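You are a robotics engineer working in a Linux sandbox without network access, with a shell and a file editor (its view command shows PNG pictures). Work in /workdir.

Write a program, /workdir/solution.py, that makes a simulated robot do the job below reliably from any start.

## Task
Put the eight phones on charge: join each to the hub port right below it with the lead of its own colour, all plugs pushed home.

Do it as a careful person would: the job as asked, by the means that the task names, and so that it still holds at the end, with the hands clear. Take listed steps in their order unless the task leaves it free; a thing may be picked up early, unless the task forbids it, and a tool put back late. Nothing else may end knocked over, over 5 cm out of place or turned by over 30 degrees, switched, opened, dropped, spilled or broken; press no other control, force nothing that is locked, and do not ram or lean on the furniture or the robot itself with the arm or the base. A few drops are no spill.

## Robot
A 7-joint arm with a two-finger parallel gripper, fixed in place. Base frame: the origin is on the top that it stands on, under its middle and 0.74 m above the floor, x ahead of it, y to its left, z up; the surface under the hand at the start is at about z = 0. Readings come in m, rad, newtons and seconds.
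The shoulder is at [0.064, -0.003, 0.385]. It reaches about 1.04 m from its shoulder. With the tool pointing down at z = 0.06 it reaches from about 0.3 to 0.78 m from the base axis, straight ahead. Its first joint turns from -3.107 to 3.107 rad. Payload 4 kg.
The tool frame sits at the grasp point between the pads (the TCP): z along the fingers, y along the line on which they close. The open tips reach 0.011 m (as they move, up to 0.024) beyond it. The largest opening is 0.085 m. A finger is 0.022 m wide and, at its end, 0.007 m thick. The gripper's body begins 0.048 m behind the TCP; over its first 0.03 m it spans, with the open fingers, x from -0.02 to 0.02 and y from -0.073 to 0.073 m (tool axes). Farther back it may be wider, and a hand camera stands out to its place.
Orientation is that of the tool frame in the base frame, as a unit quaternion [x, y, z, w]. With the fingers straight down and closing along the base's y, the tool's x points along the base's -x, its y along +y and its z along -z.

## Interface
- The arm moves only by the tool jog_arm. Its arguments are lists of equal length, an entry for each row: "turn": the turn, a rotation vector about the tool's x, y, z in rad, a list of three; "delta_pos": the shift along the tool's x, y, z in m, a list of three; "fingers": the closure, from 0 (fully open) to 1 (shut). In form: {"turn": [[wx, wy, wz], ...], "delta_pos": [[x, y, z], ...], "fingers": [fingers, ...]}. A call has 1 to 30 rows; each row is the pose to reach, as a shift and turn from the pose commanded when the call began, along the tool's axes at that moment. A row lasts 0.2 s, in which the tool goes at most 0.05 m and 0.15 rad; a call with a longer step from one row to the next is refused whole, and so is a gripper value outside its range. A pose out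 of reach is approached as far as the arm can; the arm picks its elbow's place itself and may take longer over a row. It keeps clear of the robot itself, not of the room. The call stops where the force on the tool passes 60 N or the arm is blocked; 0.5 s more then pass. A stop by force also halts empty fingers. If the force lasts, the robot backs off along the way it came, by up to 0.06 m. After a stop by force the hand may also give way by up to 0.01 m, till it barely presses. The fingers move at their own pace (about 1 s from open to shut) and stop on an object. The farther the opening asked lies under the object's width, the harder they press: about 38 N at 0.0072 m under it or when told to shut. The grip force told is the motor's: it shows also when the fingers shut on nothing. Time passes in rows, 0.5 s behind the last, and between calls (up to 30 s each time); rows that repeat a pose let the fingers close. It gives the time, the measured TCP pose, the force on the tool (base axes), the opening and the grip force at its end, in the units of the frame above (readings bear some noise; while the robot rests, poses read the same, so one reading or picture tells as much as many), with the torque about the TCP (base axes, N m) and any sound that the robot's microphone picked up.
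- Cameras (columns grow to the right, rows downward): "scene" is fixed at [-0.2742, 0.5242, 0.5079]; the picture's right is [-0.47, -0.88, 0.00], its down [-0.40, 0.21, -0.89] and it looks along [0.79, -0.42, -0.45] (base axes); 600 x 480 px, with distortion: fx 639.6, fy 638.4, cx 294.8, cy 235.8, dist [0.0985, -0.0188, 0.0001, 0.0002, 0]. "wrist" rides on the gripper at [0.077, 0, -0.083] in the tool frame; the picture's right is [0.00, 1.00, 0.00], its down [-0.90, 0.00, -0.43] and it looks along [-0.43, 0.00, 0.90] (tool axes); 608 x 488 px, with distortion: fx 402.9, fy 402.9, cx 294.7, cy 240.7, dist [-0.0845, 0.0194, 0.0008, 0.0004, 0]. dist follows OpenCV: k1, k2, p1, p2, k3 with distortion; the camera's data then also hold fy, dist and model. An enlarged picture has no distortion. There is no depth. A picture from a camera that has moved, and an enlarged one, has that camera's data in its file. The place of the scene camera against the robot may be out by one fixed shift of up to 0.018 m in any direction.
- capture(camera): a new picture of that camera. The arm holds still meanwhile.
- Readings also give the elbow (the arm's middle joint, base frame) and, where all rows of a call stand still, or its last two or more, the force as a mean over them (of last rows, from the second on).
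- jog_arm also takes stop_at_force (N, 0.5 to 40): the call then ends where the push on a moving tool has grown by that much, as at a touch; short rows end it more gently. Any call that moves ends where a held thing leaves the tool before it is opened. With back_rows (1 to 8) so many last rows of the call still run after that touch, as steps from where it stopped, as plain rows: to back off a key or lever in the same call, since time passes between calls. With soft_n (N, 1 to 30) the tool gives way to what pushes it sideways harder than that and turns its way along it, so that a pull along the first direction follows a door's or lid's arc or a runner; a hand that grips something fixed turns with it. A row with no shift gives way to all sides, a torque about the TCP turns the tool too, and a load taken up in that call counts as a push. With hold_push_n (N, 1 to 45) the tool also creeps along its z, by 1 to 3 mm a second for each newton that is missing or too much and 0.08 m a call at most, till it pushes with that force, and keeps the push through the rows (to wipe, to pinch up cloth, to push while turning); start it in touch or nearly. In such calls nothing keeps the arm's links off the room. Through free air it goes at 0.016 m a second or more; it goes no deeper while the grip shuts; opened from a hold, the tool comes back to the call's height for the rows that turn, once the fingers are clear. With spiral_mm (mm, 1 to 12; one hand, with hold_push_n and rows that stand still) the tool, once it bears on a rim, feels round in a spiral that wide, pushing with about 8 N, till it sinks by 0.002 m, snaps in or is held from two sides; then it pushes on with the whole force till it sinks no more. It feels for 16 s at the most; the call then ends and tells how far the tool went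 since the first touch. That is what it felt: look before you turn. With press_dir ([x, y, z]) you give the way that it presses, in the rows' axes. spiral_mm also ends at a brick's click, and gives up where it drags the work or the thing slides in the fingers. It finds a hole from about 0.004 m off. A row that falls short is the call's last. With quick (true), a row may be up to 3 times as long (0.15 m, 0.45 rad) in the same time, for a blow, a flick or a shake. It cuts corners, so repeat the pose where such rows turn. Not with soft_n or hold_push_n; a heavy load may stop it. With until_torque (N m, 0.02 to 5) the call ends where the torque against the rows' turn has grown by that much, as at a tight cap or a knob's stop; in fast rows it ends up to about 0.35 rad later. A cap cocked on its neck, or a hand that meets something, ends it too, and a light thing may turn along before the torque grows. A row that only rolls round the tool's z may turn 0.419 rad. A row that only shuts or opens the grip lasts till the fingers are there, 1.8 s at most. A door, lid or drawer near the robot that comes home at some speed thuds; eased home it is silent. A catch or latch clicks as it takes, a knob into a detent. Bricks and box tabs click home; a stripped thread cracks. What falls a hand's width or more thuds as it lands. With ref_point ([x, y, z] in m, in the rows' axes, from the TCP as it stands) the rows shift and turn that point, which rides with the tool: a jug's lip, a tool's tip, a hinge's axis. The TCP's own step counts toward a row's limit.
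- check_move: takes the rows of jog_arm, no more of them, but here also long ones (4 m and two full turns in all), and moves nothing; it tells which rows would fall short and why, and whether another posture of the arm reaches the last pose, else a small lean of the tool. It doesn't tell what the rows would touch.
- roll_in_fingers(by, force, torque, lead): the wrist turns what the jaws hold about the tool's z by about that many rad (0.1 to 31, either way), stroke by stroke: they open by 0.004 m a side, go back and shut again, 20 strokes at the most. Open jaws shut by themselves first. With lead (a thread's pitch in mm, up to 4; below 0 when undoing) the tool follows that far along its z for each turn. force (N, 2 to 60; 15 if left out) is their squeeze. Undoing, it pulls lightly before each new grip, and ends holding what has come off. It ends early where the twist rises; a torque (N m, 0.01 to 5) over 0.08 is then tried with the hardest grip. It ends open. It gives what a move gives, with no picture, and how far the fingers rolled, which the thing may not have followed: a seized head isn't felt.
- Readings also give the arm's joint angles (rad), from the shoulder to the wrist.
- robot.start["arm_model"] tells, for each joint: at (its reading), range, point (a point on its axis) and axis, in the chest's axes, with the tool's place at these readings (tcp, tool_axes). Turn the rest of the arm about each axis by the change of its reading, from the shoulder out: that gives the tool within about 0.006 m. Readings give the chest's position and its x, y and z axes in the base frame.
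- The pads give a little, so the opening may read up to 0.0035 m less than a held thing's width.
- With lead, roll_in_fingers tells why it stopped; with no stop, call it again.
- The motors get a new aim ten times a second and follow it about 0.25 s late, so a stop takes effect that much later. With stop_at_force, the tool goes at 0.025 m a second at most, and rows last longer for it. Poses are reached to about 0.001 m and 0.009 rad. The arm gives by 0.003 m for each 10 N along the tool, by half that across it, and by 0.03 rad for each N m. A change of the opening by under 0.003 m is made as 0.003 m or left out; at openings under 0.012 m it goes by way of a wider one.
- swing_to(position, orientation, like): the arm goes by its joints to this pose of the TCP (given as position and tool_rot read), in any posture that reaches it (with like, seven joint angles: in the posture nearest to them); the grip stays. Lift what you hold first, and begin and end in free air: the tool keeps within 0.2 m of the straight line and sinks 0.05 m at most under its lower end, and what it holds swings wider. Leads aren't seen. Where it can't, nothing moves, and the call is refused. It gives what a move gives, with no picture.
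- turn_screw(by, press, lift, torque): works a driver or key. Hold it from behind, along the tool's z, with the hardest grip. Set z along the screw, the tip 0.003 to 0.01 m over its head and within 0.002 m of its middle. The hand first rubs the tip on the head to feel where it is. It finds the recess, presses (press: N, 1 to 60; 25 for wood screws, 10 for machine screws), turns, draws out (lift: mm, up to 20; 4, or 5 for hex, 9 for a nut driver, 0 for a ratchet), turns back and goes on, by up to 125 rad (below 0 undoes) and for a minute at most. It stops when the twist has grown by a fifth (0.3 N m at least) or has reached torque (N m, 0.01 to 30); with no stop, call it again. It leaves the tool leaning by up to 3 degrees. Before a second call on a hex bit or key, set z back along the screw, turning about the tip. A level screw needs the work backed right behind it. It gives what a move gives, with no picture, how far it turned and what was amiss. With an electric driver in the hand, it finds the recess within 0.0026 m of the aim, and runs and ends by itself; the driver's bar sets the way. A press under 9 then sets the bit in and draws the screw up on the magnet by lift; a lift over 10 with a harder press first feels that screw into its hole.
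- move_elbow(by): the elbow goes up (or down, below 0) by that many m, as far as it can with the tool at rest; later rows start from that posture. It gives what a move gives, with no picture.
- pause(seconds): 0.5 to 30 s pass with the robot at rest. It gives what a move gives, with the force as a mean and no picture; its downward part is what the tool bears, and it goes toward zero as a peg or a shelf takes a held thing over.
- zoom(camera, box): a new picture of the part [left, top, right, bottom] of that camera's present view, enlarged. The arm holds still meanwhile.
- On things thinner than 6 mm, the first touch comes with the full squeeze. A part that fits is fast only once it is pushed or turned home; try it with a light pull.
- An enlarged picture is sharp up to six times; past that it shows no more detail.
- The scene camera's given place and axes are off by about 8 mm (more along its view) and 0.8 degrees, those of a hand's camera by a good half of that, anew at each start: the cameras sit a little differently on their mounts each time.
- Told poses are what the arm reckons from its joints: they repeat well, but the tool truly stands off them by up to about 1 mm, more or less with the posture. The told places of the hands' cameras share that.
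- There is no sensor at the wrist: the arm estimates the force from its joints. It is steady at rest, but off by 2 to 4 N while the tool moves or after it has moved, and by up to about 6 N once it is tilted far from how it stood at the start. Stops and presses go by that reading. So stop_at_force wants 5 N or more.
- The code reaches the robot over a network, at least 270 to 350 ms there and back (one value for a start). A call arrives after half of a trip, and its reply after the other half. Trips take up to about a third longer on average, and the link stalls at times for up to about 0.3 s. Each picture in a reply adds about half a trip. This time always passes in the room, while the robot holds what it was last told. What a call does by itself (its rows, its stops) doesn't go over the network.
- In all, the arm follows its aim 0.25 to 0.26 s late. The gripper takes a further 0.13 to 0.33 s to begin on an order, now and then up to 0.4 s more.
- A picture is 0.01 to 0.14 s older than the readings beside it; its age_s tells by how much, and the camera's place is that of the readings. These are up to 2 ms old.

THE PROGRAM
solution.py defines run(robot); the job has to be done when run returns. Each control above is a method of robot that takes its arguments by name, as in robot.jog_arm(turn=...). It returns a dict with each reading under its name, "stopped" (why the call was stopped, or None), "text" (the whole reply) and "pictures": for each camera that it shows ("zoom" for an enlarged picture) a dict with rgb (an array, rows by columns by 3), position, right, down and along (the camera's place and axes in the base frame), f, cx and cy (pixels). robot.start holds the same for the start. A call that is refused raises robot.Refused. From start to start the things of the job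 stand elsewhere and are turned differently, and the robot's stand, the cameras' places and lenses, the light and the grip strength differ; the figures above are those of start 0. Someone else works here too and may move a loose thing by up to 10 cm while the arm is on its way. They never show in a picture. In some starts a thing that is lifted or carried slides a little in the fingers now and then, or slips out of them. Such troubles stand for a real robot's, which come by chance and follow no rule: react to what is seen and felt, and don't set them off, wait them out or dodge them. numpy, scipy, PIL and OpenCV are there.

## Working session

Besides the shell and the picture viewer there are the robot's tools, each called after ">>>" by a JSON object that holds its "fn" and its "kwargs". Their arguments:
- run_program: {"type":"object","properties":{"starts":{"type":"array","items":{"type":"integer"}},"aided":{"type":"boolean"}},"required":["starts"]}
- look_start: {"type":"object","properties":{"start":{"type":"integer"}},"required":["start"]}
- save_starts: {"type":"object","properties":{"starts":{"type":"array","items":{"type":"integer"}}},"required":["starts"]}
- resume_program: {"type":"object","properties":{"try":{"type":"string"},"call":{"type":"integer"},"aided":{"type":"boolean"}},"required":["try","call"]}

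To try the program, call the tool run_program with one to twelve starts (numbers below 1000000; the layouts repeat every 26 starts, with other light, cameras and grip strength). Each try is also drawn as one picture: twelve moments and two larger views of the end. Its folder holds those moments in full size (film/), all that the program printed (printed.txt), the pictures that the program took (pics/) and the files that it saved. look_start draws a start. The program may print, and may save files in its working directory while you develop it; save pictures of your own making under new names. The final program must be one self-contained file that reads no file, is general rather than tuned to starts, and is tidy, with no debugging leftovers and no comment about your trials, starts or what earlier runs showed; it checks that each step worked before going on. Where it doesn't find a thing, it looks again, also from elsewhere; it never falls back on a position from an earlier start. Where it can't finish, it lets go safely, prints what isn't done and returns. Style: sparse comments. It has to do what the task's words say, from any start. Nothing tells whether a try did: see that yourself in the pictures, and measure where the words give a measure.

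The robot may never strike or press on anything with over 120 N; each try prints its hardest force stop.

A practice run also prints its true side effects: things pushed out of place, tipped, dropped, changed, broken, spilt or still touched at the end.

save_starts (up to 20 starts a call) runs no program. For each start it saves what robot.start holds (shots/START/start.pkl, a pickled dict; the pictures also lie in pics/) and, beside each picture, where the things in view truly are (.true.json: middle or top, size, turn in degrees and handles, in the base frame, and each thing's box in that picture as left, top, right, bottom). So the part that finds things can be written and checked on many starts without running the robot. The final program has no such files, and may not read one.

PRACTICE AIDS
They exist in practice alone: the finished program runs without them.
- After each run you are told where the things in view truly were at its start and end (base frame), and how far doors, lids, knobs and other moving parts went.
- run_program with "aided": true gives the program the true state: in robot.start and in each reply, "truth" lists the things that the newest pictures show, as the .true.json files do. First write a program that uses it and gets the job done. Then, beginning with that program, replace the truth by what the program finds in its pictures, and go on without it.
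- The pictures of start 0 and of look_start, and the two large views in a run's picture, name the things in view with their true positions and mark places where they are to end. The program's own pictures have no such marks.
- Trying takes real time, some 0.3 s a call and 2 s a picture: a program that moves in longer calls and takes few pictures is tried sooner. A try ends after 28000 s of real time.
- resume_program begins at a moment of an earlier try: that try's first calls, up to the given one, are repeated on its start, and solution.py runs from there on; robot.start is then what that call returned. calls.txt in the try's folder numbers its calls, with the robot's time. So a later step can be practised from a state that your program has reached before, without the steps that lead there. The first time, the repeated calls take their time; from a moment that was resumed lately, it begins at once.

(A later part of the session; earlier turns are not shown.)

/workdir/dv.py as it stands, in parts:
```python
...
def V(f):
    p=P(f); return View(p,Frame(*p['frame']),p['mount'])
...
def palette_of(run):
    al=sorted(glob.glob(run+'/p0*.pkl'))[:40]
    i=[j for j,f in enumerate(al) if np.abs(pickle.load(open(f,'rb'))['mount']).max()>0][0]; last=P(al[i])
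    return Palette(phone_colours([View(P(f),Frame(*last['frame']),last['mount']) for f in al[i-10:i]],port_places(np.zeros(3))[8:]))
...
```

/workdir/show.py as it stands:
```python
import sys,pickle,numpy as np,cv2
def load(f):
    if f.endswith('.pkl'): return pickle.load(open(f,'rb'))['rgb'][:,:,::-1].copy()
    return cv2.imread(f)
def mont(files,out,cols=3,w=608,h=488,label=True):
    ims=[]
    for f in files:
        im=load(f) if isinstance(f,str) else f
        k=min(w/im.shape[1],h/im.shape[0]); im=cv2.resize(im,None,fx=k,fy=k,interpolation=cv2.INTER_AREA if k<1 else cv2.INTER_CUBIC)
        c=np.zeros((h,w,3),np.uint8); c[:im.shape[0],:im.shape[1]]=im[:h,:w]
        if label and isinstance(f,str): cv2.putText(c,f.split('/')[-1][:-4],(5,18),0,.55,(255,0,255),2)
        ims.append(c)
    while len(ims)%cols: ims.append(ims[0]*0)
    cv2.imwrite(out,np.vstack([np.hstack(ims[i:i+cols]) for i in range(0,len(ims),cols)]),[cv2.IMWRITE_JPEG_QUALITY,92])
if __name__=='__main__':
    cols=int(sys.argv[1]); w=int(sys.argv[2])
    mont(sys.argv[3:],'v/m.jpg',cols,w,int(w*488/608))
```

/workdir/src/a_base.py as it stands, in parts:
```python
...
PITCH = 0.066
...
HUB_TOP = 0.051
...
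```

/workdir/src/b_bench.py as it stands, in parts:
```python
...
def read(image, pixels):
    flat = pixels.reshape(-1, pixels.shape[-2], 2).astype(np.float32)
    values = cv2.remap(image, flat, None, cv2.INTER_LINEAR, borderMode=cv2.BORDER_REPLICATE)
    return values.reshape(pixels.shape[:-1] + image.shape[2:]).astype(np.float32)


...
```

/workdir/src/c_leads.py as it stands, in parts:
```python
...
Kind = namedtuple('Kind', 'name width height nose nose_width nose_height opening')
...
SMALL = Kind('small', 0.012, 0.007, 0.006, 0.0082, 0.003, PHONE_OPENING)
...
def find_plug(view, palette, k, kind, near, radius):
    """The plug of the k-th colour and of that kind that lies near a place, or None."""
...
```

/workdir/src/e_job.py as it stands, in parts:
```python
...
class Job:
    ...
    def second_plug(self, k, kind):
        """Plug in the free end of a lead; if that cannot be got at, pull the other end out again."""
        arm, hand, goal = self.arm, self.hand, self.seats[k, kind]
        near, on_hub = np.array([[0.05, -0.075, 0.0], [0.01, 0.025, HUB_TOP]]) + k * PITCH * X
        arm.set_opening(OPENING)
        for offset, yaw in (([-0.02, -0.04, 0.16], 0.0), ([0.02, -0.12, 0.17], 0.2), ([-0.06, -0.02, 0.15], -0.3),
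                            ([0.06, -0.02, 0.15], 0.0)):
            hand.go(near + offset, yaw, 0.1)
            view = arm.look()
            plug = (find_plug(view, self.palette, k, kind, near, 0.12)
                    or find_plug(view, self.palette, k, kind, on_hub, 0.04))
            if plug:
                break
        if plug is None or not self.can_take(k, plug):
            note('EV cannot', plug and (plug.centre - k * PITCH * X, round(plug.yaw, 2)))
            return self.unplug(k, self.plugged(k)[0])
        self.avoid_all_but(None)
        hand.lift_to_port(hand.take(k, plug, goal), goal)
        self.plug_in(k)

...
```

>>> {"fn": "run_program", "kwargs": {"starts": [311,303,0,304]}}

```text
start 311: the program ran to its end; ended at 4526 s after 2610 calls; force stops 0; side effects: none; picture: runs/041_start311/film.png
truly, at the start (base frame, m): red charging lead middle [0.339, 0.163, 0.004]; wide red plug middle [0.344, 0.234, 0.004], turned -18.0 degrees; small red plug middle [0.376, 0.224, 0.004], turned -17.0 degrees; yellow charging lead middle [0.561, 0.207, 0.002]; wide yellow plug middle [0.547, 0.279, 0.004], turned -2.0 degrees; small yellow plug middle [0.581, 0.276, 0.004], turned -2.0 degrees; blue charging lead middle [0.296, 0.187, 0.003]; wide blue plug middle [0.261, 0.251, 0.004], turned 17.0 degrees; small blue plug middle [0.293, 0.257, 0.004], turned 15.0 degrees; white charging lead middle [0.388, 0.251, 0.002]; wide white plug middle [0.339, 0.307, 0.004], turned 7.0 degrees; small white plug middle [0.373, 0.31, 0.004], turned 7.0 degrees; green charging lead middle [0.709, 0.238, 0.002]; wide green plug middle [0.688, 0.307, 0.004], turned 4.0 degrees; small green plug middle [0.722, 0.308, 0.004], turned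 4.0 degrees; purple charging lead middle [0.769, 0.115, 0.002]
truly, at the end (base frame, m): red charging lead middle [0.317, 0.31, 0.053]; wide red plug middle [0.297, 0.342, 0.032], turned 0.0 degrees; small red plug middle [0.298, 0.395, 0.079], turned 0.0 degrees; yellow charging lead middle [0.388, 0.327, 0.047]; wide yellow plug middle [0.363, 0.342, 0.032], turned 1.0 degrees; small yellow plug middle [0.363, 0.395, 0.079], turned 0.0 degrees; blue charging lead middle [0.45, 0.314, 0.043]; wide blue plug middle [0.429, 0.342, 0.033], turned 0.0 degrees; small blue plug middle [0.429, 0.395, 0.079], turned 0.0 degrees; white charging lead middle [0.525, 0.341, 0.057]; wide white plug middle [0.495, 0.342, 0.032], turned -1.0 degrees; small white plug middle [0.494, 0.395, 0.079], turned 0.0 degrees; green charging lead middle [0.587, 0.328, 0.046]; wide green plug middle [0.561, 0.342, 0.032], turned 0.0 degrees; small green plug middle [0.56, 0.395, 0.079], turned 0.0 degrees; purple charging lead middle [0.651, 0.331, 0.04]
Stopped: time
Not on charge: the phones at ports [7, 8].

start 303: the program ran to its end; ended at 1868 s after 1148 calls; force stops 0; side effects: none; picture: runs/041_start303/film.png
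truly, at the start (base frame, m): red charging lead middle [0.342, 0.189, 0.002]; wide red plug middle [0.331, 0.261, 0.004], turned -4.0 degrees; small red plug middle [0.365, 0.257, 0.004], turned -4.0 degrees; yellow charging lead middle [0.575, 0.165, 0.002]; wide yellow plug middle [0.544, 0.231, 0.004], turned 12.0 degrees; small yellow plug middle [0.577, 0.237, 0.004], turned 12.0 degrees; blue charging lead middle [0.265, 0.242, 0.002]; wide blue plug middle [0.25, 0.313, 0.004], turned -2.0 degrees; small blue plug middle [0.284, 0.311, 0.004], turned -2.0 degrees; white charging lead middle [0.449, 0.143, 0.002]; wide white plug middle [0.422, 0.21, 0.004], turned 9.0 degrees; small white plug middle [0.455, 0.214, 0.004], turned 9.0 degrees; green charging lead middle [0.701, 0.135, 0.002]; wide green plug middle [0.675, 0.203, 0.004], turned 7.0 degrees; small green plug middle [0.709, 0.206, 0.004], turned 7.0 degrees; purple charging lead middle [0.745, 0.237, 0.002]
truly, at the end (base frame, m): red charging lead middle [0.32, 0.322, 0.047]; wide red plug middle [0.297, 0.342, 0.032], turned 0.0 degrees; small red plug middle [0.298, 0.395, 0.078], turned 0.0 degrees; yellow charging lead middle [0.386, 0.324, 0.043]; wide yellow plug middle [0.363, 0.342, 0.032], turned 0.0 degrees; small yellow plug middle [0.363, 0.395, 0.079], turned 0.0 degrees; blue charging lead middle [0.453, 0.328, 0.044]; wide blue plug middle [0.429, 0.342, 0.032], turned 0.0 degrees; small blue plug middle [0.429, 0.395, 0.079], turned 0.0 degrees; white charging lead middle [0.519, 0.326, 0.042]; wide white plug middle [0.495, 0.342, 0.032], turned 0.0 degrees; small white plug middle [0.495, 0.395, 0.079], turned 0.0 degrees; green charging lead middle [0.584, 0.324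, 0.045]; wide green plug middle [0.561, 0.342, 0.032], turned 0.0 degrees; small green plug middle [0.561, 0.395, 0.079], turned 0.0 degrees; purple charging lead middle [0.65, 0.326, 0.045]
All phones are on charge.

start 0: the program ran to its end; ended at 2128 s after 1281 calls; force stops 0; side effects: none; picture: runs/041_start0/film.png
truly, at the start (base frame, m): red charging lead middle [0.296, 0.216, 0.002]; wide red plug middle [0.287, 0.287, 0.004], turned -6.0 degrees; small red plug middle [0.321, 0.282, 0.004], turned -6.0 degrees; yellow charging lead middle [0.517, 0.221, 0.002]; wide yellow plug middle [0.5, 0.291, 0.004], turned 0.0 degrees; small yellow plug middle [0.534, 0.29, 0.004], turned 0.0 degrees; blue charging lead middle [0.253, 0.135, 0.002]; wide blue plug middle [0.225, 0.202, 0.004], turned 9.0 degrees; small blue plug middle [0.259, 0.206, 0.004], turned 9.0 degrees; white charging lead middle [0.376, 0.222, 0.002]; wide white plug middle [0.359, 0.292, 0.004], turned 0.0 degrees; small white plug middle [0.393, 0.291, 0.004], turned 0.0 degrees; green charging lead middle [0.621, 0.154, 0.003]; wide green plug middle [0.639, 0.225, 0.004], turned -28.0 degrees; small green plug middle [0.668, 0.207, 0.004], turned -28.0 degrees; purple charging lead middle [0.675, 0.236, 0.002]
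truly, at the end (base frame, m): red charging lead middle [0.271, 0.322, 0.047]; wide red plug middle [0.247, 0.342, 0.032], turned 0.0 degrees; small red plug middle [0.248, 0.395, 0.079], turned 0.0 degrees; yellow charging lead middle [0.335, 0.318, 0.044]; wide yellow plug middle [0.313, 0.342, 0.032], turned 0.0 degrees; small yellow plug middle [0.313, 0.395, 0.079], turned 0.0 degrees; blue charging lead middle [0.402, 0.321, 0.046]; wide blue plug middle [0.379, 0.342, 0.032], turned 0.0 degrees; small blue plug middle [0.379, 0.395, 0.079], turned 0.0 degrees; white charging lead middle [0.468, 0.321, 0.043]; wide white plug middle [0.445, 0.342, 0.032], turned 0.0 degrees; small white plug middle [0.445, 0.395, 0.079], turned 0.0 degrees; green charging lead middle [0.536, 0.318, 0.046]; wide green plug middle [0.511, 0.342, 0.032], turned 0.0 degrees; small green plug middle [0.511, 0.395, 0.079], turned 0.0 degrees; purple charging lead middle [0.599, 0.322, 0.044]
All phones are on charge.

start 304: the program ran to its end; ended at 1842 s after 1140 calls; force stops 0; side effects: none; picture: runs/041_start304/film.png
truly, at the start (base frame, m): red charging lead middle [0.273, -0.075, 0.002]; wide red plug middle [0.311, -0.013, 0.004], turned -45.0 degrees; small red plug middle [0.334, -0.039, 0.004], turned -45.0 degrees; yellow charging lead middle [0.467, -0.209, 0.002]; wide yellow plug middle [0.49, -0.141, 0.004], turned -33.0 degrees; small yellow plug middle [0.518, -0.16, 0.004], turned -33.0 degrees; blue charging lead middle [0.176, -0.046, 0.002]; wide blue plug middle [0.234, -0.002, 0.004], turned -66.0 degrees; small blue plug middle [0.246, -0.034, 0.004], turned -66.0 degrees; white charging lead middle [0.344, -0.068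, 0.002]; wide white plug middle [0.375, -0.002, 0.004], turned -41.0 degrees; small white plug middle [0.4, -0.025, 0.004], turned -41.0 degrees; green charging lead middle [0.492, -0.351, 0.003]; wide green plug middle [0.525, -0.285, 0.004], turned -39.0 degrees; small green plug middle [0.549, -0.308, 0.004], turned -39.0 degrees; purple charging lead middle [0.514, -0.431, 0.002]
truly, at the end (base frame, m): red charging lead middle [0.346, 0.036, 0.046]; wide red plug middle [0.346, 0.067, 0.032], turned -45.0 degrees; small red plug middle [0.384, 0.104, 0.079], turned -45.0 degrees; yellow charging lead middle [0.386, -0.016, 0.052]; wide yellow plug middle [0.393, 0.02, 0.032], turned -45.0 degrees; small yellow plug middle [0.431, 0.058, 0.079], turned -45.0 degrees; blue charging lead middle [0.434, -0.062, 0.047]; wide blue plug middle [0.439, -0.026, 0.032], turned -45.0 degrees; small blue plug middle [0.476, 0.012, 0.079], turned -45.0 degrees; white charging lead middle [0.495, -0.101, 0.047]; wide white plug middle [0.486, -0.073, 0.032], turned -45.0 degrees; small white plug middle [0.523, -0.035, 0.078], turned -45.0 degrees; green charging lead middle [0.532, -0.155, 0.047]; wide green plug middle [0.533, -0.12, 0.032], turned -45.0 degrees; small green plug middle [0.571, -0.082, 0.079], turned -45.0 degrees; purple charging lead middle [0.581, -0.196, 0.044]
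All phones are on charge.
```

```bash
cd /workdir; cat > lg2.sh <<'E'
#!/bin/bash
python3 lg.py $1 | sed 's/(array(//g; s/\[[0-9]*|[0-9]* unplug \[\]\]/U/g; s/\[[0-9]*|[0-9]* unplug \[Kind[^]]*\]/U+/g; s/{[0-9]*|[0-9]* \[.pop.\]}/P/g; s/\[[0-9]*|[0-9]* pull[^]]*\]//g; s/\[[0-9]*|[0-9]* regrip\]/R/g; s/,  0.0035//g; s/the plug //g' | cut -c1-${2:-1500}
E
chmod +x lg2.sh; ./lg2.sh 041 3000; for s in 0 303 304 311; do grep "close . small" runs/041_start$s/log.txt | awk '$6>0 || $7>0' | sed 's/  */ /g' | grep "0\.0[56][0-9]*\]" | cut -c1-90 | head -12; done
```

```text
041_start0 1280|355  |0: d2.*.* |1: d3 d6.*.* [216|64 sabotage 0] P |0:.* |2:.*.* |3:.*.* [388|111 sabotage 2] P |2:.* |4: l7 d4.*.* [540|153 sabotage 3] P |3:.* |5:.*.* |6: s6.*.* |7:.*...* [816|227 sabotage 6] P |6: [830|232 cannot [0.0424, 0.0324, 0.0545]), -0.18)] U+ P.* |7: [875|245 cannot [ 0.0969, -0.0431]), 1.59)] U P l7.*..  <985|267 has shifted in the fi>~ [996|271 cannot [ 0.0948, -0.0442]), 1.43)] U P.* <1027|278 does not show clearly> <1040|284 does not show clearly> U P l7.*...* [1180|321 sabotage 7] P |7: [1203|328 cannot [ 0.095 , -0.0443]), 1.43)] U P.*.*
041_start303 1147|322  |0: d2.*.* |1: d3 d6.*.* [218|64 sabotage 0] P |0:.* |2:.*.* |3:.*.* [388|111 sabotage 2] P |2: [404|117 cannot [0.0439, 0.0451, 0.0545]), -0.33)] U+ P~ <425|123 stopped in row 3: the force on>~ <438|128 stopped in row 4: the force on> U+ P...* |3: d7 l3.*.* |4:.*.* [672|187 sabotage 3] P |3:..... <731|196 did not go in >.* |5:.*.* |6:.*.* |7: s7.*.* [986|268 sabotage 6] P |6:.* [1028|281 sabotage 7] P |7: [1055|290 cannot None] U P.* <1087|296 a finger has landed on somethi>.*
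041_start304 1139|321  |0: l2.* <96|33 the hand did not get there >.* |1: d3 d6 d6.*.* [258|76 sabotage 0] P |0: [272|81 cannot [0.0145, 0.0086, 0.0545]), 0.25)] U+ P [286|84 cannot [0.0147, 0.0079, 0.0545]), 0.25)] U+ P.* |1: l1.*.* |2:.*.* |3:.*.* [553|153 sabotage 2] P |2:...* |4: d4.*.* [696|189 sabotage 3] P |3:.* |5: d7.*.* |6:.*.* |7: s7.*.* [983|269 sabotage 6] P |6:.* [1024|282 sabotage 7] P |7: [1047|289 cannot [ 0.0947, -0.0985]), 1.57)] U P.* <1079|295 a finger has landed on somethi>.*
041_start311 2607|643  |0: l2.*.* |1: d3 l6.*.* [223|64 sabotage 0] P |0: [237|69 cannot [ 0.0288, -0.0161]), 0.49)] U+ P [251|72 cannot [ 0.0285, -0.0163]), 0.49)] U+ P.* |1: l1.*.* |2:.*.* |3: s3 s3.*.* [558|153 sabotage 2] P |2: [572|158 cannot [ 0.0127, -0.0149]), 0.73)] U+ P [586|161 cannot [ 0.0126, -0.0145]), 0.73)] U+ P [600|163 cannot [ 0.0126, -0.0148]), 0.73)] U P.* <632|169 the hand did not get there > <646|174 the hand did not get there > U P l3 l2.*.* |3:.*.* |4: d7.*.* [931|249 sabotage 3] P |3: <954|257 the hand cannot get at it > <963|261 the hand cannot get at it > U+ P <984|267 the hand cannot get at it > <993|271 the hand cannot get at it > U+ <1000|272 the hand did not get there > [1012|277 cannot None] U+ P <1035|283 does not show clearly> <1051|289 does not show clearly> U P.*...* |4: l4.*.* |5:.*.* |6:.*.* |7: s7.  R.*.* [1464|399 sabotage 6] P |6: [1478|404 cannot [0.0222, 0.0109, 0.0545]), 0.4)] U+ P [1492|407 cannot [0.0216, 0.0123, 0.0545]), 0.34)] U+ P <1509|411 the hand cannot get at it > <1518|415 the hand cannot get at it > U P.* [1547|419 cannot [ 0.0477, -0.0265]), 0.75)] U P l6 l7.* [1644|443 cannot [ 0.0338, -0.0279]), 0.88)] U P.* [1668|446 cannot [ 0.0388, -0.0308]), 0.8)] U P l6...* [1757|464 cannot [ 0.0448, -0.0241]), 0.77)] U P.* [1781|467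 cannot [ 0.0391, -0.0333]), 0.77)] U P l6.* [1856|485 cannot [ 0.0359, -0.0272]), 0.74)] U P.* [1880|488 cannot [ 0.0404, -0.0282]), 0.65)] U P l6.* [1956|506 cannot [ 0.0395, -0.0276]), 0.68)] U P.* [1980|509 cannot [ 0.0399, -0.028 ]), 0.68)] U P l6 |6:.* [2059|529 cannot [ 0.0415, -0.0273]), 0.64)] U P.* [2083|532 cannot [ 0.042 , -0.0255]), 0.65)] U P l6.* <2161|552 the hand cannot get at it > <2170|556 the hand cannot get at it > U P.* [2198|560 cannot [ 0.0467, -0.0266]), 0.57)] U P l6.* [2273|578 cannot [ 0.0477, -0.0263]), 0.55)] U P.* [2298|581 cannot [ 0.043 , -0.0282]), 0.61)] U P l6.* [2374|599 cannot [ 0.0456, -0.0264]), 0.56)] U P.* [2398|602 cannot [ 0.0454, -0.0279]), 0.58)] U P l6...* [2486|620 cannot [ 0.0312, -0.0311]), 0.88)] U P.* [2510|623 cannot [ 0.0462, -0.0313]), 0.59)] U P l6.* [2585|641 cannot [ 0.0565, -0.0227]), 0.47)] U P.*
[235|72] close 0 small [0.0192 0.0234 0.0549] yaw 10 pitch 2 score 1.13 
[407|119] close 2 small [0.0141 0.046 0.0551] yaw 2 pitch 3 score 0.95 
[563|161] close 3 small [0.0079 0.0275 0.0552] yaw 20 pitch 4 score 1.11 
[849|238] close 6 small [0.0425 0.0318 0.0547] yaw -11 pitch 1 score 1.22 
[237|72] close 0 small [0.0149 0.015 0.0552] yaw 14 pitch 4 score 1.09 
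[423|123] close 2 small [0.0444 0.0439 0.0551] yaw -18 pitch 3 score 1.03 
[436|128] close 2 small [0.0442 0.0439 0.0553] yaw -17 pitch 4 score 1.01 
[695|195] close 3 small [0.0061 0.0264 0.0575] yaw 9 pitch 0 score 1.06 
[745|202] close 3 small [0.0067 0.0281 0.0571] yaw 8 pitch 1 score 1.05 
[1005|276] close 6 small [0.0071 0.0414 0.0553] yaw -3 pitch 4 score 1.08 
[305|89] close 0 small [0.0117 0.0148 0.0549] yaw 13 pitch 2 score 1.14 
[572|161] close 2 small [ 0.0176 -0.002 0.0528] yaw 31 pitch -16 score 1.07 
[719|197] close 3 small [-0.0026 0.0421 0.0556] yaw 1 pitch 6 score 1.08 
[1002|277] close 6 small [0.0125 0.0366 0.0551] yaw 13 pitch 3 score 1.17 
[954|257] close 3 small [0.008 0.0141 0.0558] yaw 44 pitch -7 score 1.16 
```

```bash
cd /workdir && cat x7.py; cat > t20.py <<'E'
from dv import *
import re
for s in (0,303,304):
    run='runs/041_start%d'%s; pal=palette_of(run)
    L=open(run+'/log.txt').read(); L=L[L.index('sabotage 7'):]
    n=int(re.search(r'\|(\d+)\] EV cannot',L)[1]); n=int(re.findall(r'\|(\d+)\] inspect 7',L[:L.index('EV cannot')])[-1])+1
    for near,r in (([0.01,0.025,HUB_TOP],0.04),([0.05,-0.075,0],0.12)):
        p=find_plug(V('%s/p%03d.pkl'%(run,n)),pal,7,SMALL,np.array(near)+7*PITCH*X,r)
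        print(s,n,'-' if p is None else '(%.0f,%.0f) %.0f s%.2f'%((p.centre[0]-7*PITCH)*1000,p.centre[1]*1000,np.degrees(p.yaw),p.score))
E
python3 t20.py
```

```text
# experiment: forced skew on small plugs, forced re-lay on some ports
_wg = Hand.within_grasp
def wg(self, plug, goal):
    if plug.kind is SMALL:
        k = int(round(goal.centre[0] / PITCH))
        if k < 7:
            t = plug._replace(yaw=plug.yaw + (-0.3 if k % 2 == 0 else 0.3))
            if self.best_tilt(t, goal) is not None: return t
    return _wg(self, plug, goal)
Hand.within_grasp = wg
_sp = Job.second_plug
def sp(self, k, kind):
    if k in (2, 4) and not self.unplugs[k]:
        near = np.array([k * PITCH + 0.05, -0.075, 0.0]); self.arm.set_opening(OPENING)
        self.hand.go(near + [-0.02, -0.04, 0.16], 0.0, 0.1)
        plug = find_plug(self.arm.look(), self.palette, k, kind, near, 0.12)
        note('EV forced', plug and (plug.centre - k * PITCH * X, round(plug.yaw, 2)))
        return self.unplug(k, WIDE)
    return _sp(self, k, kind)
Job.second_plug = sp
0 327 -
0 327 -
303 287 -
303 287 (97,-97) 92 s0.54
304 288 -
304 288 -
```

```bash
cd /workdir && ls && wc -l src/*.py && cat build.py && cat src/a_base.py
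```

```text
build.py
cal0.pkl
cal0.py
cols.pkl
dv.py
e1.py
ed.py
fits.pkl
geo.py
keep
lg.py
lg2.sh
lp.py
lx.sh
m1.py
m2.py
m3.py
m4.py
m5.py
m6.py
mont.py
mp.py
pics
ps.py
runs
sh.py
shots
show.py
sm.py
sm2.py
sm3.py
solution.py
spv.py
src
st.py
start0
t1.py
t10.py
t11.py
t12.py
t13.py
t14.py
t15.py
t16.py
t17.py
t18.py
t19.py
t2.py
t20.py
t21.py
t22.py
t23.py
t24.py
t25.py
t26.py
t3.py
t4.py
t5.py
t6.py
t7.py
t8.py
t9.py
v
why.py
x0.py
x10.py
x31.py
x7.py
x8.py
x9.py
xlib.py
  295 src/a_base.py
  239 src/b_bench.py
  395 src/c_leads.py
  297 src/d_hand.py
   52 src/dev.py
  344 src/e_job.py
 1622 total
import sys,glob,re,ast
# usage: build.py dev [mainfile] | final
parts=sorted(glob.glob('src/[a-z]_*.py'))
if sys.argv[1]=='dev':
    s=''.join(open(f).read() for f in parts)+open('src/dev.py').read()
    if len(sys.argv)>2: s+='\n\n'+open(sys.argv[2]).read()
    s+='''

_run = run
def run(robot):
    try: _run(Spy(robot))
    except BaseException as e:
        note(traceback.format_exc()); print('CRASH', repr(e)[:200])
'''
else:
    s=''.join(open(f).read() for f in parts)
    lines=s.split('\n'); drop=set()
    for n in ast.walk(ast.parse(s)):
        if isinstance(n,ast.Expr) and isinstance(n.value,ast.Call) and getattr(n.value.func,'id','')=='note':
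            drop|=set(range(n.lineno-1,n.end_lineno))
    s='\n'.join(l for i,l in enumerate(lines) if i not in drop)
    assert 'note(' not in s
compile(s,'solution.py','exec')
open('solution.py','w').write(s); print(len(s.split('\n')),'lines')
"""Join eight phones to the hub ports below them, each with the lead of its colour.

The bench frame has its origin on the table under the first hub port: x runs along the
hub, y into the ports, z up. The hand works with its camera behind the plug.
"""
from collections import Counter, namedtuple

import cv2
import numpy as np
from scipy import ndimage
from scipy.optimize import least_squares, linear_sum_assignment
from scipy.spatial.transform import Rotation

X, Y, Z = np.eye(3)

PORTS = 8
PITCH = 0.066
HUB_PORT = np.array([0.0, 0.0, 0.032])
PHONE_PORT = np.array([0.0, 0.054, 0.0788])
HUB_TOP = 0.051
HUB_OPENING = (0.0133, 0.0057)
PHONE_OPENING = (0.0096, 0.0037)

OPENING = 0.0853
TIP_SHUT = 0.0238
TIP_OPEN = 0.011
FINGER_HALF = 0.011
FINGER_THICK = 0.0073
SHOULDER = np.array([0.06, 0.0, 0.385])
WRIST_TO_TCP = 0.3095
WRIST_REACH = (0.267, 0.725)
JOINT_STIFFNESS = np.array([820.0] * 4 + [440.0] * 3)


class Trouble(Exception):
    """The job cannot go on."""


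class Setback(Exception):
    """A step has failed, and may be tried again."""


def turn_z(angle):
    return Rotation.from_rotvec(angle * Z).as_matrix()


def wrap(angle):
    return (angle + np.pi) % (2 * np.pi) - np.pi


def tool_axes(yaw=0.0, tilt=0.0):
    """The tool behind a plug that points along y turned by yaw, leaning back by tilt."""
    z = np.array([0.0, np.sin(tilt), -np.cos(tilt)])
    x = np.array([0.0, -np.cos(tilt), -np.sin(tilt)])
    return turn_z(yaw) @ np.column_stack([x, np.cross(z, x), z])


class Frame:
    def __init__(self, origin=(0.0, 0.0, 0.0), yaw=0.0):
        self.origin, self.yaw = np.array(origin, float), float(yaw)
        self.axes = turn_z(yaw)

    def out(self, points):
        return np.asarray(points) @ self.axes.T + self.origin

    def into(self, points):
        return (np.asarray(points) - self.origin) @ self.axes


class View:
    """A wrist picture, with its camera placed in a given frame and its mount corrected."""

    def __init__(self, picture, frame, mount_error):
        self.picture = picture
        self.rgb = picture['rgb']
        told = np.column_stack([picture[k] for k in ('right', 'down', 'along')])
        self.origin = frame.into(picture['position'] + told @ mount_error[:3])
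        self.axes = frame.axes.T @ told @ Rotation.from_rotvec(mount_error[3:]).as_matrix()
        self.focal = np.array([picture['f'], picture.get('fy', picture['f'])])
        self.centre = np.array([picture['cx'], picture['cy']])
        self.dist = np.array(picture.get('dist', np.zeros(5)), float)

    def project(self, points):
        p = (np.asarray(points) - self.origin) @ self.axes
        depth = np.maximum(p[..., 2], 1e-3)
        x, y = np.clip(p[..., 0] / depth, -1.3, 1.3), np.clip(p[..., 1] / depth, -1.3, 1.3)
        k1, k2, p1, p2, k3 = self.dist
        r = x * x + y * y
        gain = 1 + r * (k1 + r * (k2 + r * k3))
        xy = np.stack([x * gain + 2 * p1 * x * y + p2 * (r + 2 * x * x),
                       y * gain + p1 * (r + 2 * y * y) + 2 * p2 * x * y], -1)
        return xy * self.focal + self.centre

    def sample(self, points, image=None):
        return read(self.rgb if image is None else image, self.project(points))

    def clear(self, points):
        """Which points fall in the picture and clear of the open fingers."""
        at = self.project(points)
        height, width = self.rgb.shape[:2]
        inside = (at > 3).all(-1) & (at[..., 0] < width - 4) & (at[..., 1] < height - 4)
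        across, down = np.moveaxis((at - self.centre) / self.focal, -1, 0)
        tip_row, left, right = self.picture.get('fingers', (np.inf, 0, 0))
        return inside & ((down < tip_row) | ((across > left) & (across < right)))


def grid(origin, along_columns, along_rows, columns, rows):
    return (np.asarray(origin) + np.arange(columns)[None, :, None] * along_columns
            + np.arange(rows)[:, None, None] * along_rows)


class Arm:
    """Moves in the working frame, and keeps track of the commanded pose."""

    def __init__(self, robot):
        self.robot = robot
        self.reading = robot.start
        self.frame = Frame()
        self.mount_error = np.zeros(6)
        self.calibrated = False
        self.closure = 0.0
        self.yaw = 0.0
        self.picture = None
        self.resync()

    @property
    def position(self):
        return self.frame.into(self.reading['position'])

    @property
    def axes(self):
        return self.frame.axes.T @ Rotation.from_quat(self.reading['tool_rot']).as_matrix()

    @property
    def tilt(self):
        return float(np.arcsin(self.axes[:, 2] @ turn_z(self.yaw) @ Y))

    @property
    def force(self):
        return np.array(self.reading['force']) @ self.frame.axes

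    @property
    def width(self):
        return self.reading['gripper_width']

    def use_frame(self, frame):
        self.yaw += self.frame.yaw - frame.yaw
        self.frame = frame
        self.resync()

    def resync(self):
        self.aim, self.aim_axes, self.doubt = self.position, self.axes, 1.0

    def give(self, force):
        """How far beyond the tool the aim has to lie for the arm to exert that force."""
        model, reading = self.robot.start['arm_model'], self.reading
        turn, shift, levers = np.eye(3), np.array(reading['chest position']), np.zeros((7, 3))
        for i, angle in enumerate(np.subtract(reading['joint angles'], model['at'])):
            point, axis = turn @ model['point'][i] + shift, turn @ model['axis'][i]
            levers[i] = np.cross(axis, reading['position'] - point) @ self.frame.axes
            step = Rotation.from_rotvec(angle * axis).as_matrix()
            turn, shift = step @ turn, step @ (shift - point) + point
        return (levers @ force / JOINT_STIFFNESS) @ levers

    def stretch(self, position, axes):
        """How far the wrist would be outside its range of reach; at most 0 within it."""
        wrist = self.frame.out(np.asarray(position) - axes[:, 2] * WRIST_TO_TCP)
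        distance = np.linalg.norm(wrist - SHOULDER)
        return max(WRIST_REACH[0] - distance, distance - WRIST_REACH[1])

    def within_reach(self, position, axes):
        """The pose, leant about the fingertips toward or from the shoulder as far as the reach demands."""
        outward = (position - self.frame.into(SHOULDER)) * [1, 1, 0]
        pivot = np.cross(outward, Z) / np.linalg.norm(outward) * np.sign(np.linalg.norm(outward) - 0.5)
        for angle in np.arange(0, 0.8, 0.004):
            leant = Rotation.from_rotvec(angle * pivot).as_matrix() @ axes
            shifted = position + 0.02 * (axes - leant)[:, 2]
            if self.stretch(shifted, leant) < 0:
                break
        return shifted, leant

    def wound(self, yaw, position):
        """The yaw, counted the way round that the last joint can turn."""
        outward = position - self.frame.into(SHOULDER)
        least = np.arctan2(outward[1], outward[0]) - np.pi / 2 - 0.4
        return least + (yaw - least) % (2 * np.pi)

    def travel(self, *poses, step=0.04, **options):
        """Go through (position, yaw, tilt) poses, where a stop is a setback."""
        path, last = [], np.r_[self.aim, self.yaw, self.tilt]
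        for position, yaw, tilt in poses:
            goal = np.r_[position, yaw, tilt]
            count = max(np.linalg.norm((goal - last)[:3]) / step, np.linalg.norm((goal - last)[3:]) / 0.11)
            path += [(state[:3], tool_axes(*state[3:])) for state in np.linspace(last, goal, int(count) + 2)[1:]]
            last = goal
        if not self.follow(path, **options):
            raise Setback(self.reading['stopped'])

    def follow(self, poses, step=0.04, turn_step=0.12, hold=0, **options):
        """Go through (position, axes) poses along straight lines; False if it was stopped."""
        rows = []
        position, axes = self.aim, self.aim_axes
        for pose in poses:
            goal, goal_axes = self.within_reach(*pose)
            shift = goal - position
            turn = Rotation.from_matrix(goal_axes @ axes.T).as_rotvec()
            count = int(max(1, np.ceil(np.linalg.norm(shift) / step),
                            np.ceil(np.linalg.norm(turn) / turn_step)))
            rows += [(position + shift * t, Rotation.from_rotvec(turn * t).as_matrix() @ axes)
                     for t in np.arange(1, count + 1) / count]
            position, axes = rows[-1]
        rows += rows[-1:] * hold
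        while rows:
            count = 1
            while count < min(len(rows), 30) and np.trace(rows[count][1] @ self.aim_axes.T) > -0.5:
                count += 1
            if not self.jog(rows[:count], **options):
                return False
            rows = rows[count:]
        return True

    def jog(self, rows, loaded=False, **options):
        start, start_axes = self.aim, self.aim_axes
        self.reading = self.robot.jog_arm(
            turn=[Rotation.from_matrix(start_axes.T @ axes).as_rotvec().tolist() for _, axes in rows],
            delta_pos=[((position - start) @ start_axes).tolist() for position, _ in rows],
            fingers=[self.closure] * len(rows), **options)
        self.aim, self.aim_axes = rows[-1]
        self.yaw += wrap(np.arctan2(-self.axes[1, 1], -self.axes[0, 1]) - self.yaw)
        if self.reading['stopped']:
            self.resync()
            return False
        if not loaded:
            self.doubt += 0.02 + (np.linalg.norm(self.aim - start) / 0.15) ** 2
            error = self.position - self.aim
            gain = 1.0 if np.linalg.norm(error) > 0.003 else self.doubt / (self.doubt + 1)
            self.doubt = max(self.doubt * (1 - gain), 0.1)
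            self.aim = self.aim + gain * error
            lean = Rotation.from_matrix(self.axes @ self.aim_axes.T).as_rotvec()
            gain = 1.0 if np.linalg.norm(lean) > 0.03 else 0.3
            self.aim_axes = Rotation.from_rotvec(gain * lean).as_matrix() @ self.aim_axes
        return True

    def move(self, position, axes=None, **options):
        return self.follow([(position, self.aim_axes if axes is None else axes)], **options)

    def set_opening(self, width):
        self.closure = float(np.clip(1 - width / OPENING, 0, 1))

    def swing(self, position, yaw, tilt):
        """Take up the posture with the elbow high and the last joint wound to the working side."""
        goal = self.frame.out(position)
        bearing = np.arctan2(goal[1], goal[0] - SHOULDER[0])
        try:
            self.reading = self.robot.swing_to(
                position=goal.tolist(),
                orientation=Rotation.from_matrix(self.frame.axes @ tool_axes(yaw, tilt)).as_quat().tolist(),
                like=[bearing, 0.5, 0.0, 1.5, 0.0, 1.1, max(yaw + self.frame.yaw - bearing - np.pi / 2, -2.9)])
        except self.robot.Refused:
            note('EV no swing')
            return self.travel((position, yaw, tilt))
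        self.yaw = yaw
        self.resync()

    def view(self, picture):
        return View(picture, self.frame, self.mount_error)

    def look(self):
        picture = self.picture = dict(self.robot.capture(camera='wrist')['pictures']['wrist'])
        picture['tool'] = (self.frame.out(self.position), self.frame.axes @ self.axes)
        view = self.view(picture)
        tip = TIP_OPEN + (TIP_SHUT - TIP_OPEN) * np.sqrt(max(1 - self.width / OPENING, 0))
        margin = 0.002 if self.calibrated else 0.012
        corners = np.array([[FINGER_HALF, 0, tip + margin],
                            [-FINGER_HALF, margin - self.width / 2, tip],
                            [-FINGER_HALF, self.width / 2 - margin, tip]])
        at = (view.project(self.position + corners @ self.axes.T) - view.centre) / view.focal
        picture['fingers'] = (at[0, 1], at[1, 0], at[2, 0])
        return view

    def outlook(self):
        """The last plain picture's camera, moved to where it now is."""
        origin, axes = self.picture['tool']
        view, turn = View(self.picture, Frame(), self.mount_error), self.axes @ axes.T
        view.origin, view.axes = self.position + turn @ (view.origin - origin), turn @ view.axes
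        return view

    def zoom(self, point):
        """An enlarged picture of what lies around a point."""
        view = self.outlook()
        size = np.array(view.rgb.shape[1::-1])
        half = size * min(0.026 / np.linalg.norm(point - view.origin), 0.4)
        middle = np.clip(view.project(point), half, size - half)
        box = np.round(np.r_[middle - half, middle + half]).astype(int).tolist()
        return self.view(self.robot.zoom(camera='wrist', box=box)['pictures']['zoom'])
```

```bash
cd /workdir && cat src/b_bench.py
```

```text
# Finding the rack, and calibrating the camera on its ports and on the fingers

def rack_pattern(points):
    """Brightness of the rack and hub from above (1 or -1; 0 where it is not known)."""
    x, y = points[..., 0], points[..., 1]
    along = np.abs(x - PITCH * (PORTS - 1) / 2) - PITCH * PORTS / 2
    off_phone = np.abs((x + PITCH / 2) % PITCH - PITCH / 2)
    pattern = np.where((along < 0.025) & (y > -0.035) & (y < 0.21), 1.0, 0.0)
    pattern[(along < 0.004) & (y > -0.022) & (y < 0.19)] = 0
    pattern[(along < 0) & (y > -0.004) & (y < 0.04)] = -1
    pattern[(along < 0) & (y > 0.068) & (y < 0.186)] = 1
    pattern[(along < 0) & (y > 0.081) & (y < 0.175) & (off_phone < 0.025)] = -1
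    return pattern


def find_rack(view):
    """Match the rack's pattern in a picture from above. Returns a score and a frame."""
    res, half = 0.005, 64
    ahead = view.axes[:, 2] * (view.origin[2] - 0.085) / -view.axes[2, 2]
    corner = np.append((view.origin + ahead)[:2] - 130 * res, 0.085)
    points = grid(corner, res * X, res * Y, 260, 260)
    value = cv2.GaussianBlur(view.rgb, (0, 0), 1.2).max(2)
    seen = view.clear(points).astype(np.float32)
    image = np.sqrt(view.sample(points, value)) * seen
    middle = np.array([PITCH * (PORTS - 1) / 2, 0.09, 0.0])
    offsets = grid([-half * res, -half * res, 0], res * X, res * Y, 2 * half + 1, 2 * half + 1)

    def total(a, b):
        return cv2.filter2D(a, -1, b, borderType=cv2.BORDER_CONSTANT)

    def match(yaw):
        pattern = rack_pattern(offsets @ turn_z(yaw) + middle).astype(np.float32)
        known = np.abs(pattern)
        count = total(seen, known) + 1
        mean_image, mean_pattern = total(image, known) / count, total(seen, pattern) / count
        spread = (total(image ** 2, known) / count - mean_image ** 2) * (1 - mean_pattern ** 2)
        score = (total(image, pattern) / count - mean_image * mean_pattern)
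        score = score / np.sqrt(np.maximum(spread, 0.5)) * np.minimum(count / known.sum() / 0.8, 1)
        row, column = np.unravel_index(score.argmax(), score.shape)
        return float(score.max()), yaw, points[row, column] * [1, 1, 0]

    best = max((match(yaw) for yaw in np.radians(np.arange(-180, 180, 4))), key=lambda m: m[0])
    score, yaw, centre = max((match(best[1] + d) for d in np.radians(np.arange(-3, 4))),
                             key=lambda m: m[0])
    return score, Frame(centre - turn_z(yaw) @ middle, yaw)


def find_port(view, centre, opening, radius):
    """The dark opening of a port near its expected centre, as a point of that face; or None."""
    res = 0.00025
    half = np.round(np.array(opening) / 2 / res).astype(int)
    rim = (6, 4) if opening == HUB_OPENING else (3, 3)
    template = np.ones(2 * (half + rim)[::-1] + 1, np.float32)
    template[rim[1]:-rim[1], rim[0]:-rim[0]] = 0
    reach = half + rim + int(radius / res)
    points = grid(centre - res * (reach[0] * X + reach[1] * Z), res * X, res * Z, *(2 * reach + 1))
    sight = centre - view.origin
    if sight[1] < 0.35 * np.linalg.norm(sight) or not view.clear(points[::reach[1], ::reach[0]]).all():
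        return None
    patch = view.sample(points).mean(2)
    score = cv2.matchTemplate(patch, cv2.GaussianBlur(template, (0, 0), 1.5), cv2.TM_CCOEFF_NORMED)
    row, column = np.unravel_index(score.argmax(), score.shape)
    if score.max() < 0.65 or not (0 < row < score.shape[0] - 1 and 0 < column < score.shape[1] - 1):
        return None
    shift = [peak(score[row], column), peak(score[:, column], row)] - (np.array(score.shape) - 1) / 2
    return centre + res * (shift[0] * X + shift[1] * Z)


def peak(values, index):
    before, at, after = values[index - 1:index + 2]
    return index + np.clip(0.5 * (before - after) / min(before - 2 * at + after, -1e-9), -0.5, 0.5)


def finger_edges():
    """Points on the open fingers' outline in the tool frame, with edge and outward directions."""
    inner, outer, side, tip = 0.0419, 0.05, 0.0096, 0.0096
    edges = (([side, inner + 0.002, tip], Y, 0.004, Z),
             ([side, outer, tip - 0.008], Z, 0.006, Y),
             ([0.007 - side, inner, tip], X, 0.011, -Y),
             ([-side, inner, tip - 0.028], Z, 0.022, -Y))
    return np.array([np.array([start + t * along, along, outward]) * [1, mirror, 1]
                     for mirror in (-1, 1) for start, along, length, outward in edges
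                     for t in np.linspace(0, length, 6)]).transpose(1, 0, 2)


def outline(view, points, along, outward):
    """Where points on edges fall in the picture, and the edges' outward unit normals there."""
    at, on, out = (view.project(points + 1e-4 * d) for d in (0, along, outward))
    normal = (on - at) @ np.array([[0.0, 1.0], [-1.0, 0.0]])
    normal *= np.sign(((out - at) * normal).sum(1))[:, None] / np.linalg.norm(normal, axis=1)[:, None]
    return at, normal


def read(image, pixels):
    flat = pixels.reshape(-1, pixels.shape[-2], 2).astype(np.float32)
    values = cv2.remap(image, flat, None, cv2.INTER_LINEAR, borderMode=cv2.BORDER_REPLICATE)
    return values.reshape(pixels.shape[:-1] + image.shape[2:]).astype(np.float32)


def find_fingers(pictures):
    """Pixels and normals of the fingers' outline, from pictures with various backgrounds."""
    image = np.max([p['rgb'].max(2) for p in pictures], 0).astype(np.float32)
    level = np.log(cv2.GaussianBlur(image, (0, 0), 1.5) + 20)
    slopes = np.pad(np.gradient(level)[::-1], ((0, 0), (120, 120), (120, 120)))
    origin, axes = pictures[0]['tool']
    points, along, outward = finger_edges() @ axes.T

    def match(ahead):
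        view = View(pictures[0], Frame(), np.array([0, 0, ahead, 0, 0, 0]))
        at, normal = outline(view, origin + points, along, outward)
        score = sum(np.clip(np.tensordot(n, slopes[:, v:v + 161, u:u + 161], 1), -0.1, 0.1)
                    for (u, v), n in zip(np.round(at).astype(int) + 40, normal))
        row, column = np.unravel_index(score.argmax(), score.shape)
        return score.max(), at + [column - 80, row - 80], normal

    _, at, normal = max(map(match, np.arange(-0.018, 0.0181, 0.001)), key=lambda m: m[0])
    steps = np.arange(-5, 5.1, 0.25)
    profile = read(image, at[:, None] + steps[:, None] * normal[:, None])
    slope = ndimage.gaussian_filter1d(profile, 3, order=1, mode='nearest')
    offset = [steps[0] + 0.25 * peak(s, 1 + s[1:-1].argmax()) for s in slope]
    return at + np.array(offset)[:, None] * normal, normal


def port_places(frame_shift):
    row = np.arange(PORTS)[:, None] * PITCH * X
    return np.vstack([HUB_PORT + row, PHONE_PORT + row + frame_shift])


def calibrate(pictures, frame):
    """Fit the camera's mount and the bench frame. Returns both, and the phones' ports."""
    points = finger_edges()[0]
    fingers, normal = find_fingers(pictures)

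    def finger_misfit(state):
        misfit = []
        for picture in pictures:
            origin, axes = picture['tool']
            at = View(picture, Frame(), state[:6]).project(origin + points @ axes.T)
            misfit.append(((at - fingers) * normal).sum(1))
        return np.mean(misfit, 0)

    def misfit(state, sightings):
        bench = Frame(state[6:9], state[9])
        places = port_places(state[10:13])
        ports = [(View(pictures[i], bench, state[:6]).project(places[list(seen)])
                  - np.array(list(seen.values()))).ravel() for i, seen in sightings.items()]
        return np.concatenate(ports + [finger_misfit(state), (state - prior) / spread])

    prior = np.r_[np.zeros(6), frame.origin, frame.yaw, np.zeros(3)]
    spread = np.array([0.02] * 3 + [0.02] * 3 + [0.05, 0.05, 0.001, 0.2] + [0.003] * 3)
    shift = least_squares(lambda s: finger_misfit(np.r_[s, 0, 0, 0]), np.zeros(3), x_scale=0.01).x
    state = np.r_[shift, prior[3:]]
    for radius, count in ((0.014, PORTS), (0.004, 2 * PORTS), (0.002, 2 * PORTS)):
        places = port_places(state[10:13])
        sightings = {}
        for i, picture in enumerate(pictures):
            view = View(picture, Frame(state[6:9], state[9]), state[:6])
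            for k in range(count):
                port = find_port(view, places[k], HUB_OPENING if k < PORTS else PHONE_OPENING, radius)
                if port is not None:
                    sightings.setdefault(i, {})[k] = view.project(port)
        if not sightings:
            return None
        state = least_squares(misfit, state, args=(sightings,), loss='cauchy', f_scale=0.7,
                              x_scale=spread).x
    bench = Frame(state[6:9], state[9])
    places = port_places(state[10:13])
    sideways = [[] for _ in places]
    for i, seen in sightings.items():
        view = View(pictures[i], bench, state[:6])
        for k, pixel in seen.items():
            at = view.project(places[k])
            if np.linalg.norm(pixel - at) < (1.5 if k < PORTS else 4):
                step = view.project(places[k] + 0.001 * X) - at
                sideways[k].append(0.001 * (pixel - at) @ step / (step @ step))
    note('calib', state, [len(s) for s in sideways], np.array([np.median(s or [0]) for s in sideways]) * 1000, np.abs(finger_misfit(state)).mean(), np.median(np.abs(misfit(state, sightings))))
    if not all(sideways[:PORTS]):
        return None
    places[PORTS:, 0] += [np.median(s) if len(s) > 1 else 0.0 for s in sideways[PORTS:]]
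    return state[:6], bench, places[PORTS:]


def phone_colours(views, ports):
    """The colour of each phone's case beside its port."""
    colours = []
    for port in ports:
        points = port + np.outer([-20, -16, -12, -9, 9, 12, 16, 20], 0.001 * X)
        near = sorted(views, key=lambda view: np.linalg.norm(view.origin - port))
        colours.append(np.median([view.sample(points) for view in near if view.clear(points).all()][:3], (0, 1)))
    return colours


def viewing_pose(arm, position, yaw, tilt):
    """The nearest pose within reach, found by drawing the wrist toward or from the shoulder."""
    position, axes = np.array(position, float), tool_axes(yaw, tilt)
    for _ in range(40):
        if arm.stretch(position, axes) < -0.005:
            break
        away = (position - axes[:, 2] * WRIST_TO_TCP - arm.frame.into(SHOULDER)) * [1, 1, 0]
        distance = np.linalg.norm(away)
        position += away / distance * (0.008 if distance < 0.4 else -0.008)
    return position, axes


def survey(arm):
    """Find the bench and calibrate; leaves the arm in the bench frame."""
    for bearing in (0.35, -0.45, 1.0, -1.1, 0.0):
        arm.use_frame(Frame())
        arm.set_opening(OPENING)
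        arm.swing(turn_z(bearing) @ [0.48, 0.0, 0.42], bearing - 0.35, 0.0)
        score, frame = find_rack(arm.look())
        note('rack', score, frame.origin, frame.yaw)
        if score < 0.45 or frame.into(SHOULDER)[1] > 0.05:
            continue
        arm.use_frame(frame)
        arm.move(*viewing_pose(arm, [0.23, 0.02, 0.42], 0.0, -0.15))
        score, better = find_rack(arm.look())
        note('rack', score, better.origin, better.yaw)
        if score < 0.55:
            continue
        arm.use_frame(Frame(frame.out(better.origin), frame.yaw + better.yaw))
        pictures = []
        for x, y, z, yaw, tilt in ((0.04, -0.04, 0.16, 0.0, 0.3), (0.07, 0.02, 0.15, 0.0, 0.35),
                                   (0.18, -0.03, 0.14, 0.45, 0.3), (0.2, 0.02, 0.15, 0.0, 0.4),
                                   (0.3, -0.03, 0.14, -0.45, 0.3), (0.33, 0.02, 0.15, 0.0, 0.45),
                                   (0.44, 0.01, 0.15, 0.0, 0.5), (0.42, -0.07, 0.12, 0.0, 0.45),
                                   (0.25, -0.2, 0.22, 0.0, 0.1), (0.15, -0.25, 0.25, 0.0, -0.1)):
            arm.move(*viewing_pose(arm, [x, y, z], yaw, tilt))
            pictures.append(arm.look().picture)
        result = calibrate(pictures, arm.frame)
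        if result:
            arm.mount_error, bench, phone_ports = result
            arm.calibrated = True
            arm.use_frame(bench)
            return phone_ports, phone_colours([arm.view(p) for p in pictures], phone_ports)
        arm.move(arm.aim * [1, 1, 0] + 0.35 * Z)
    raise Trouble('the rack and its hub were not found')
```

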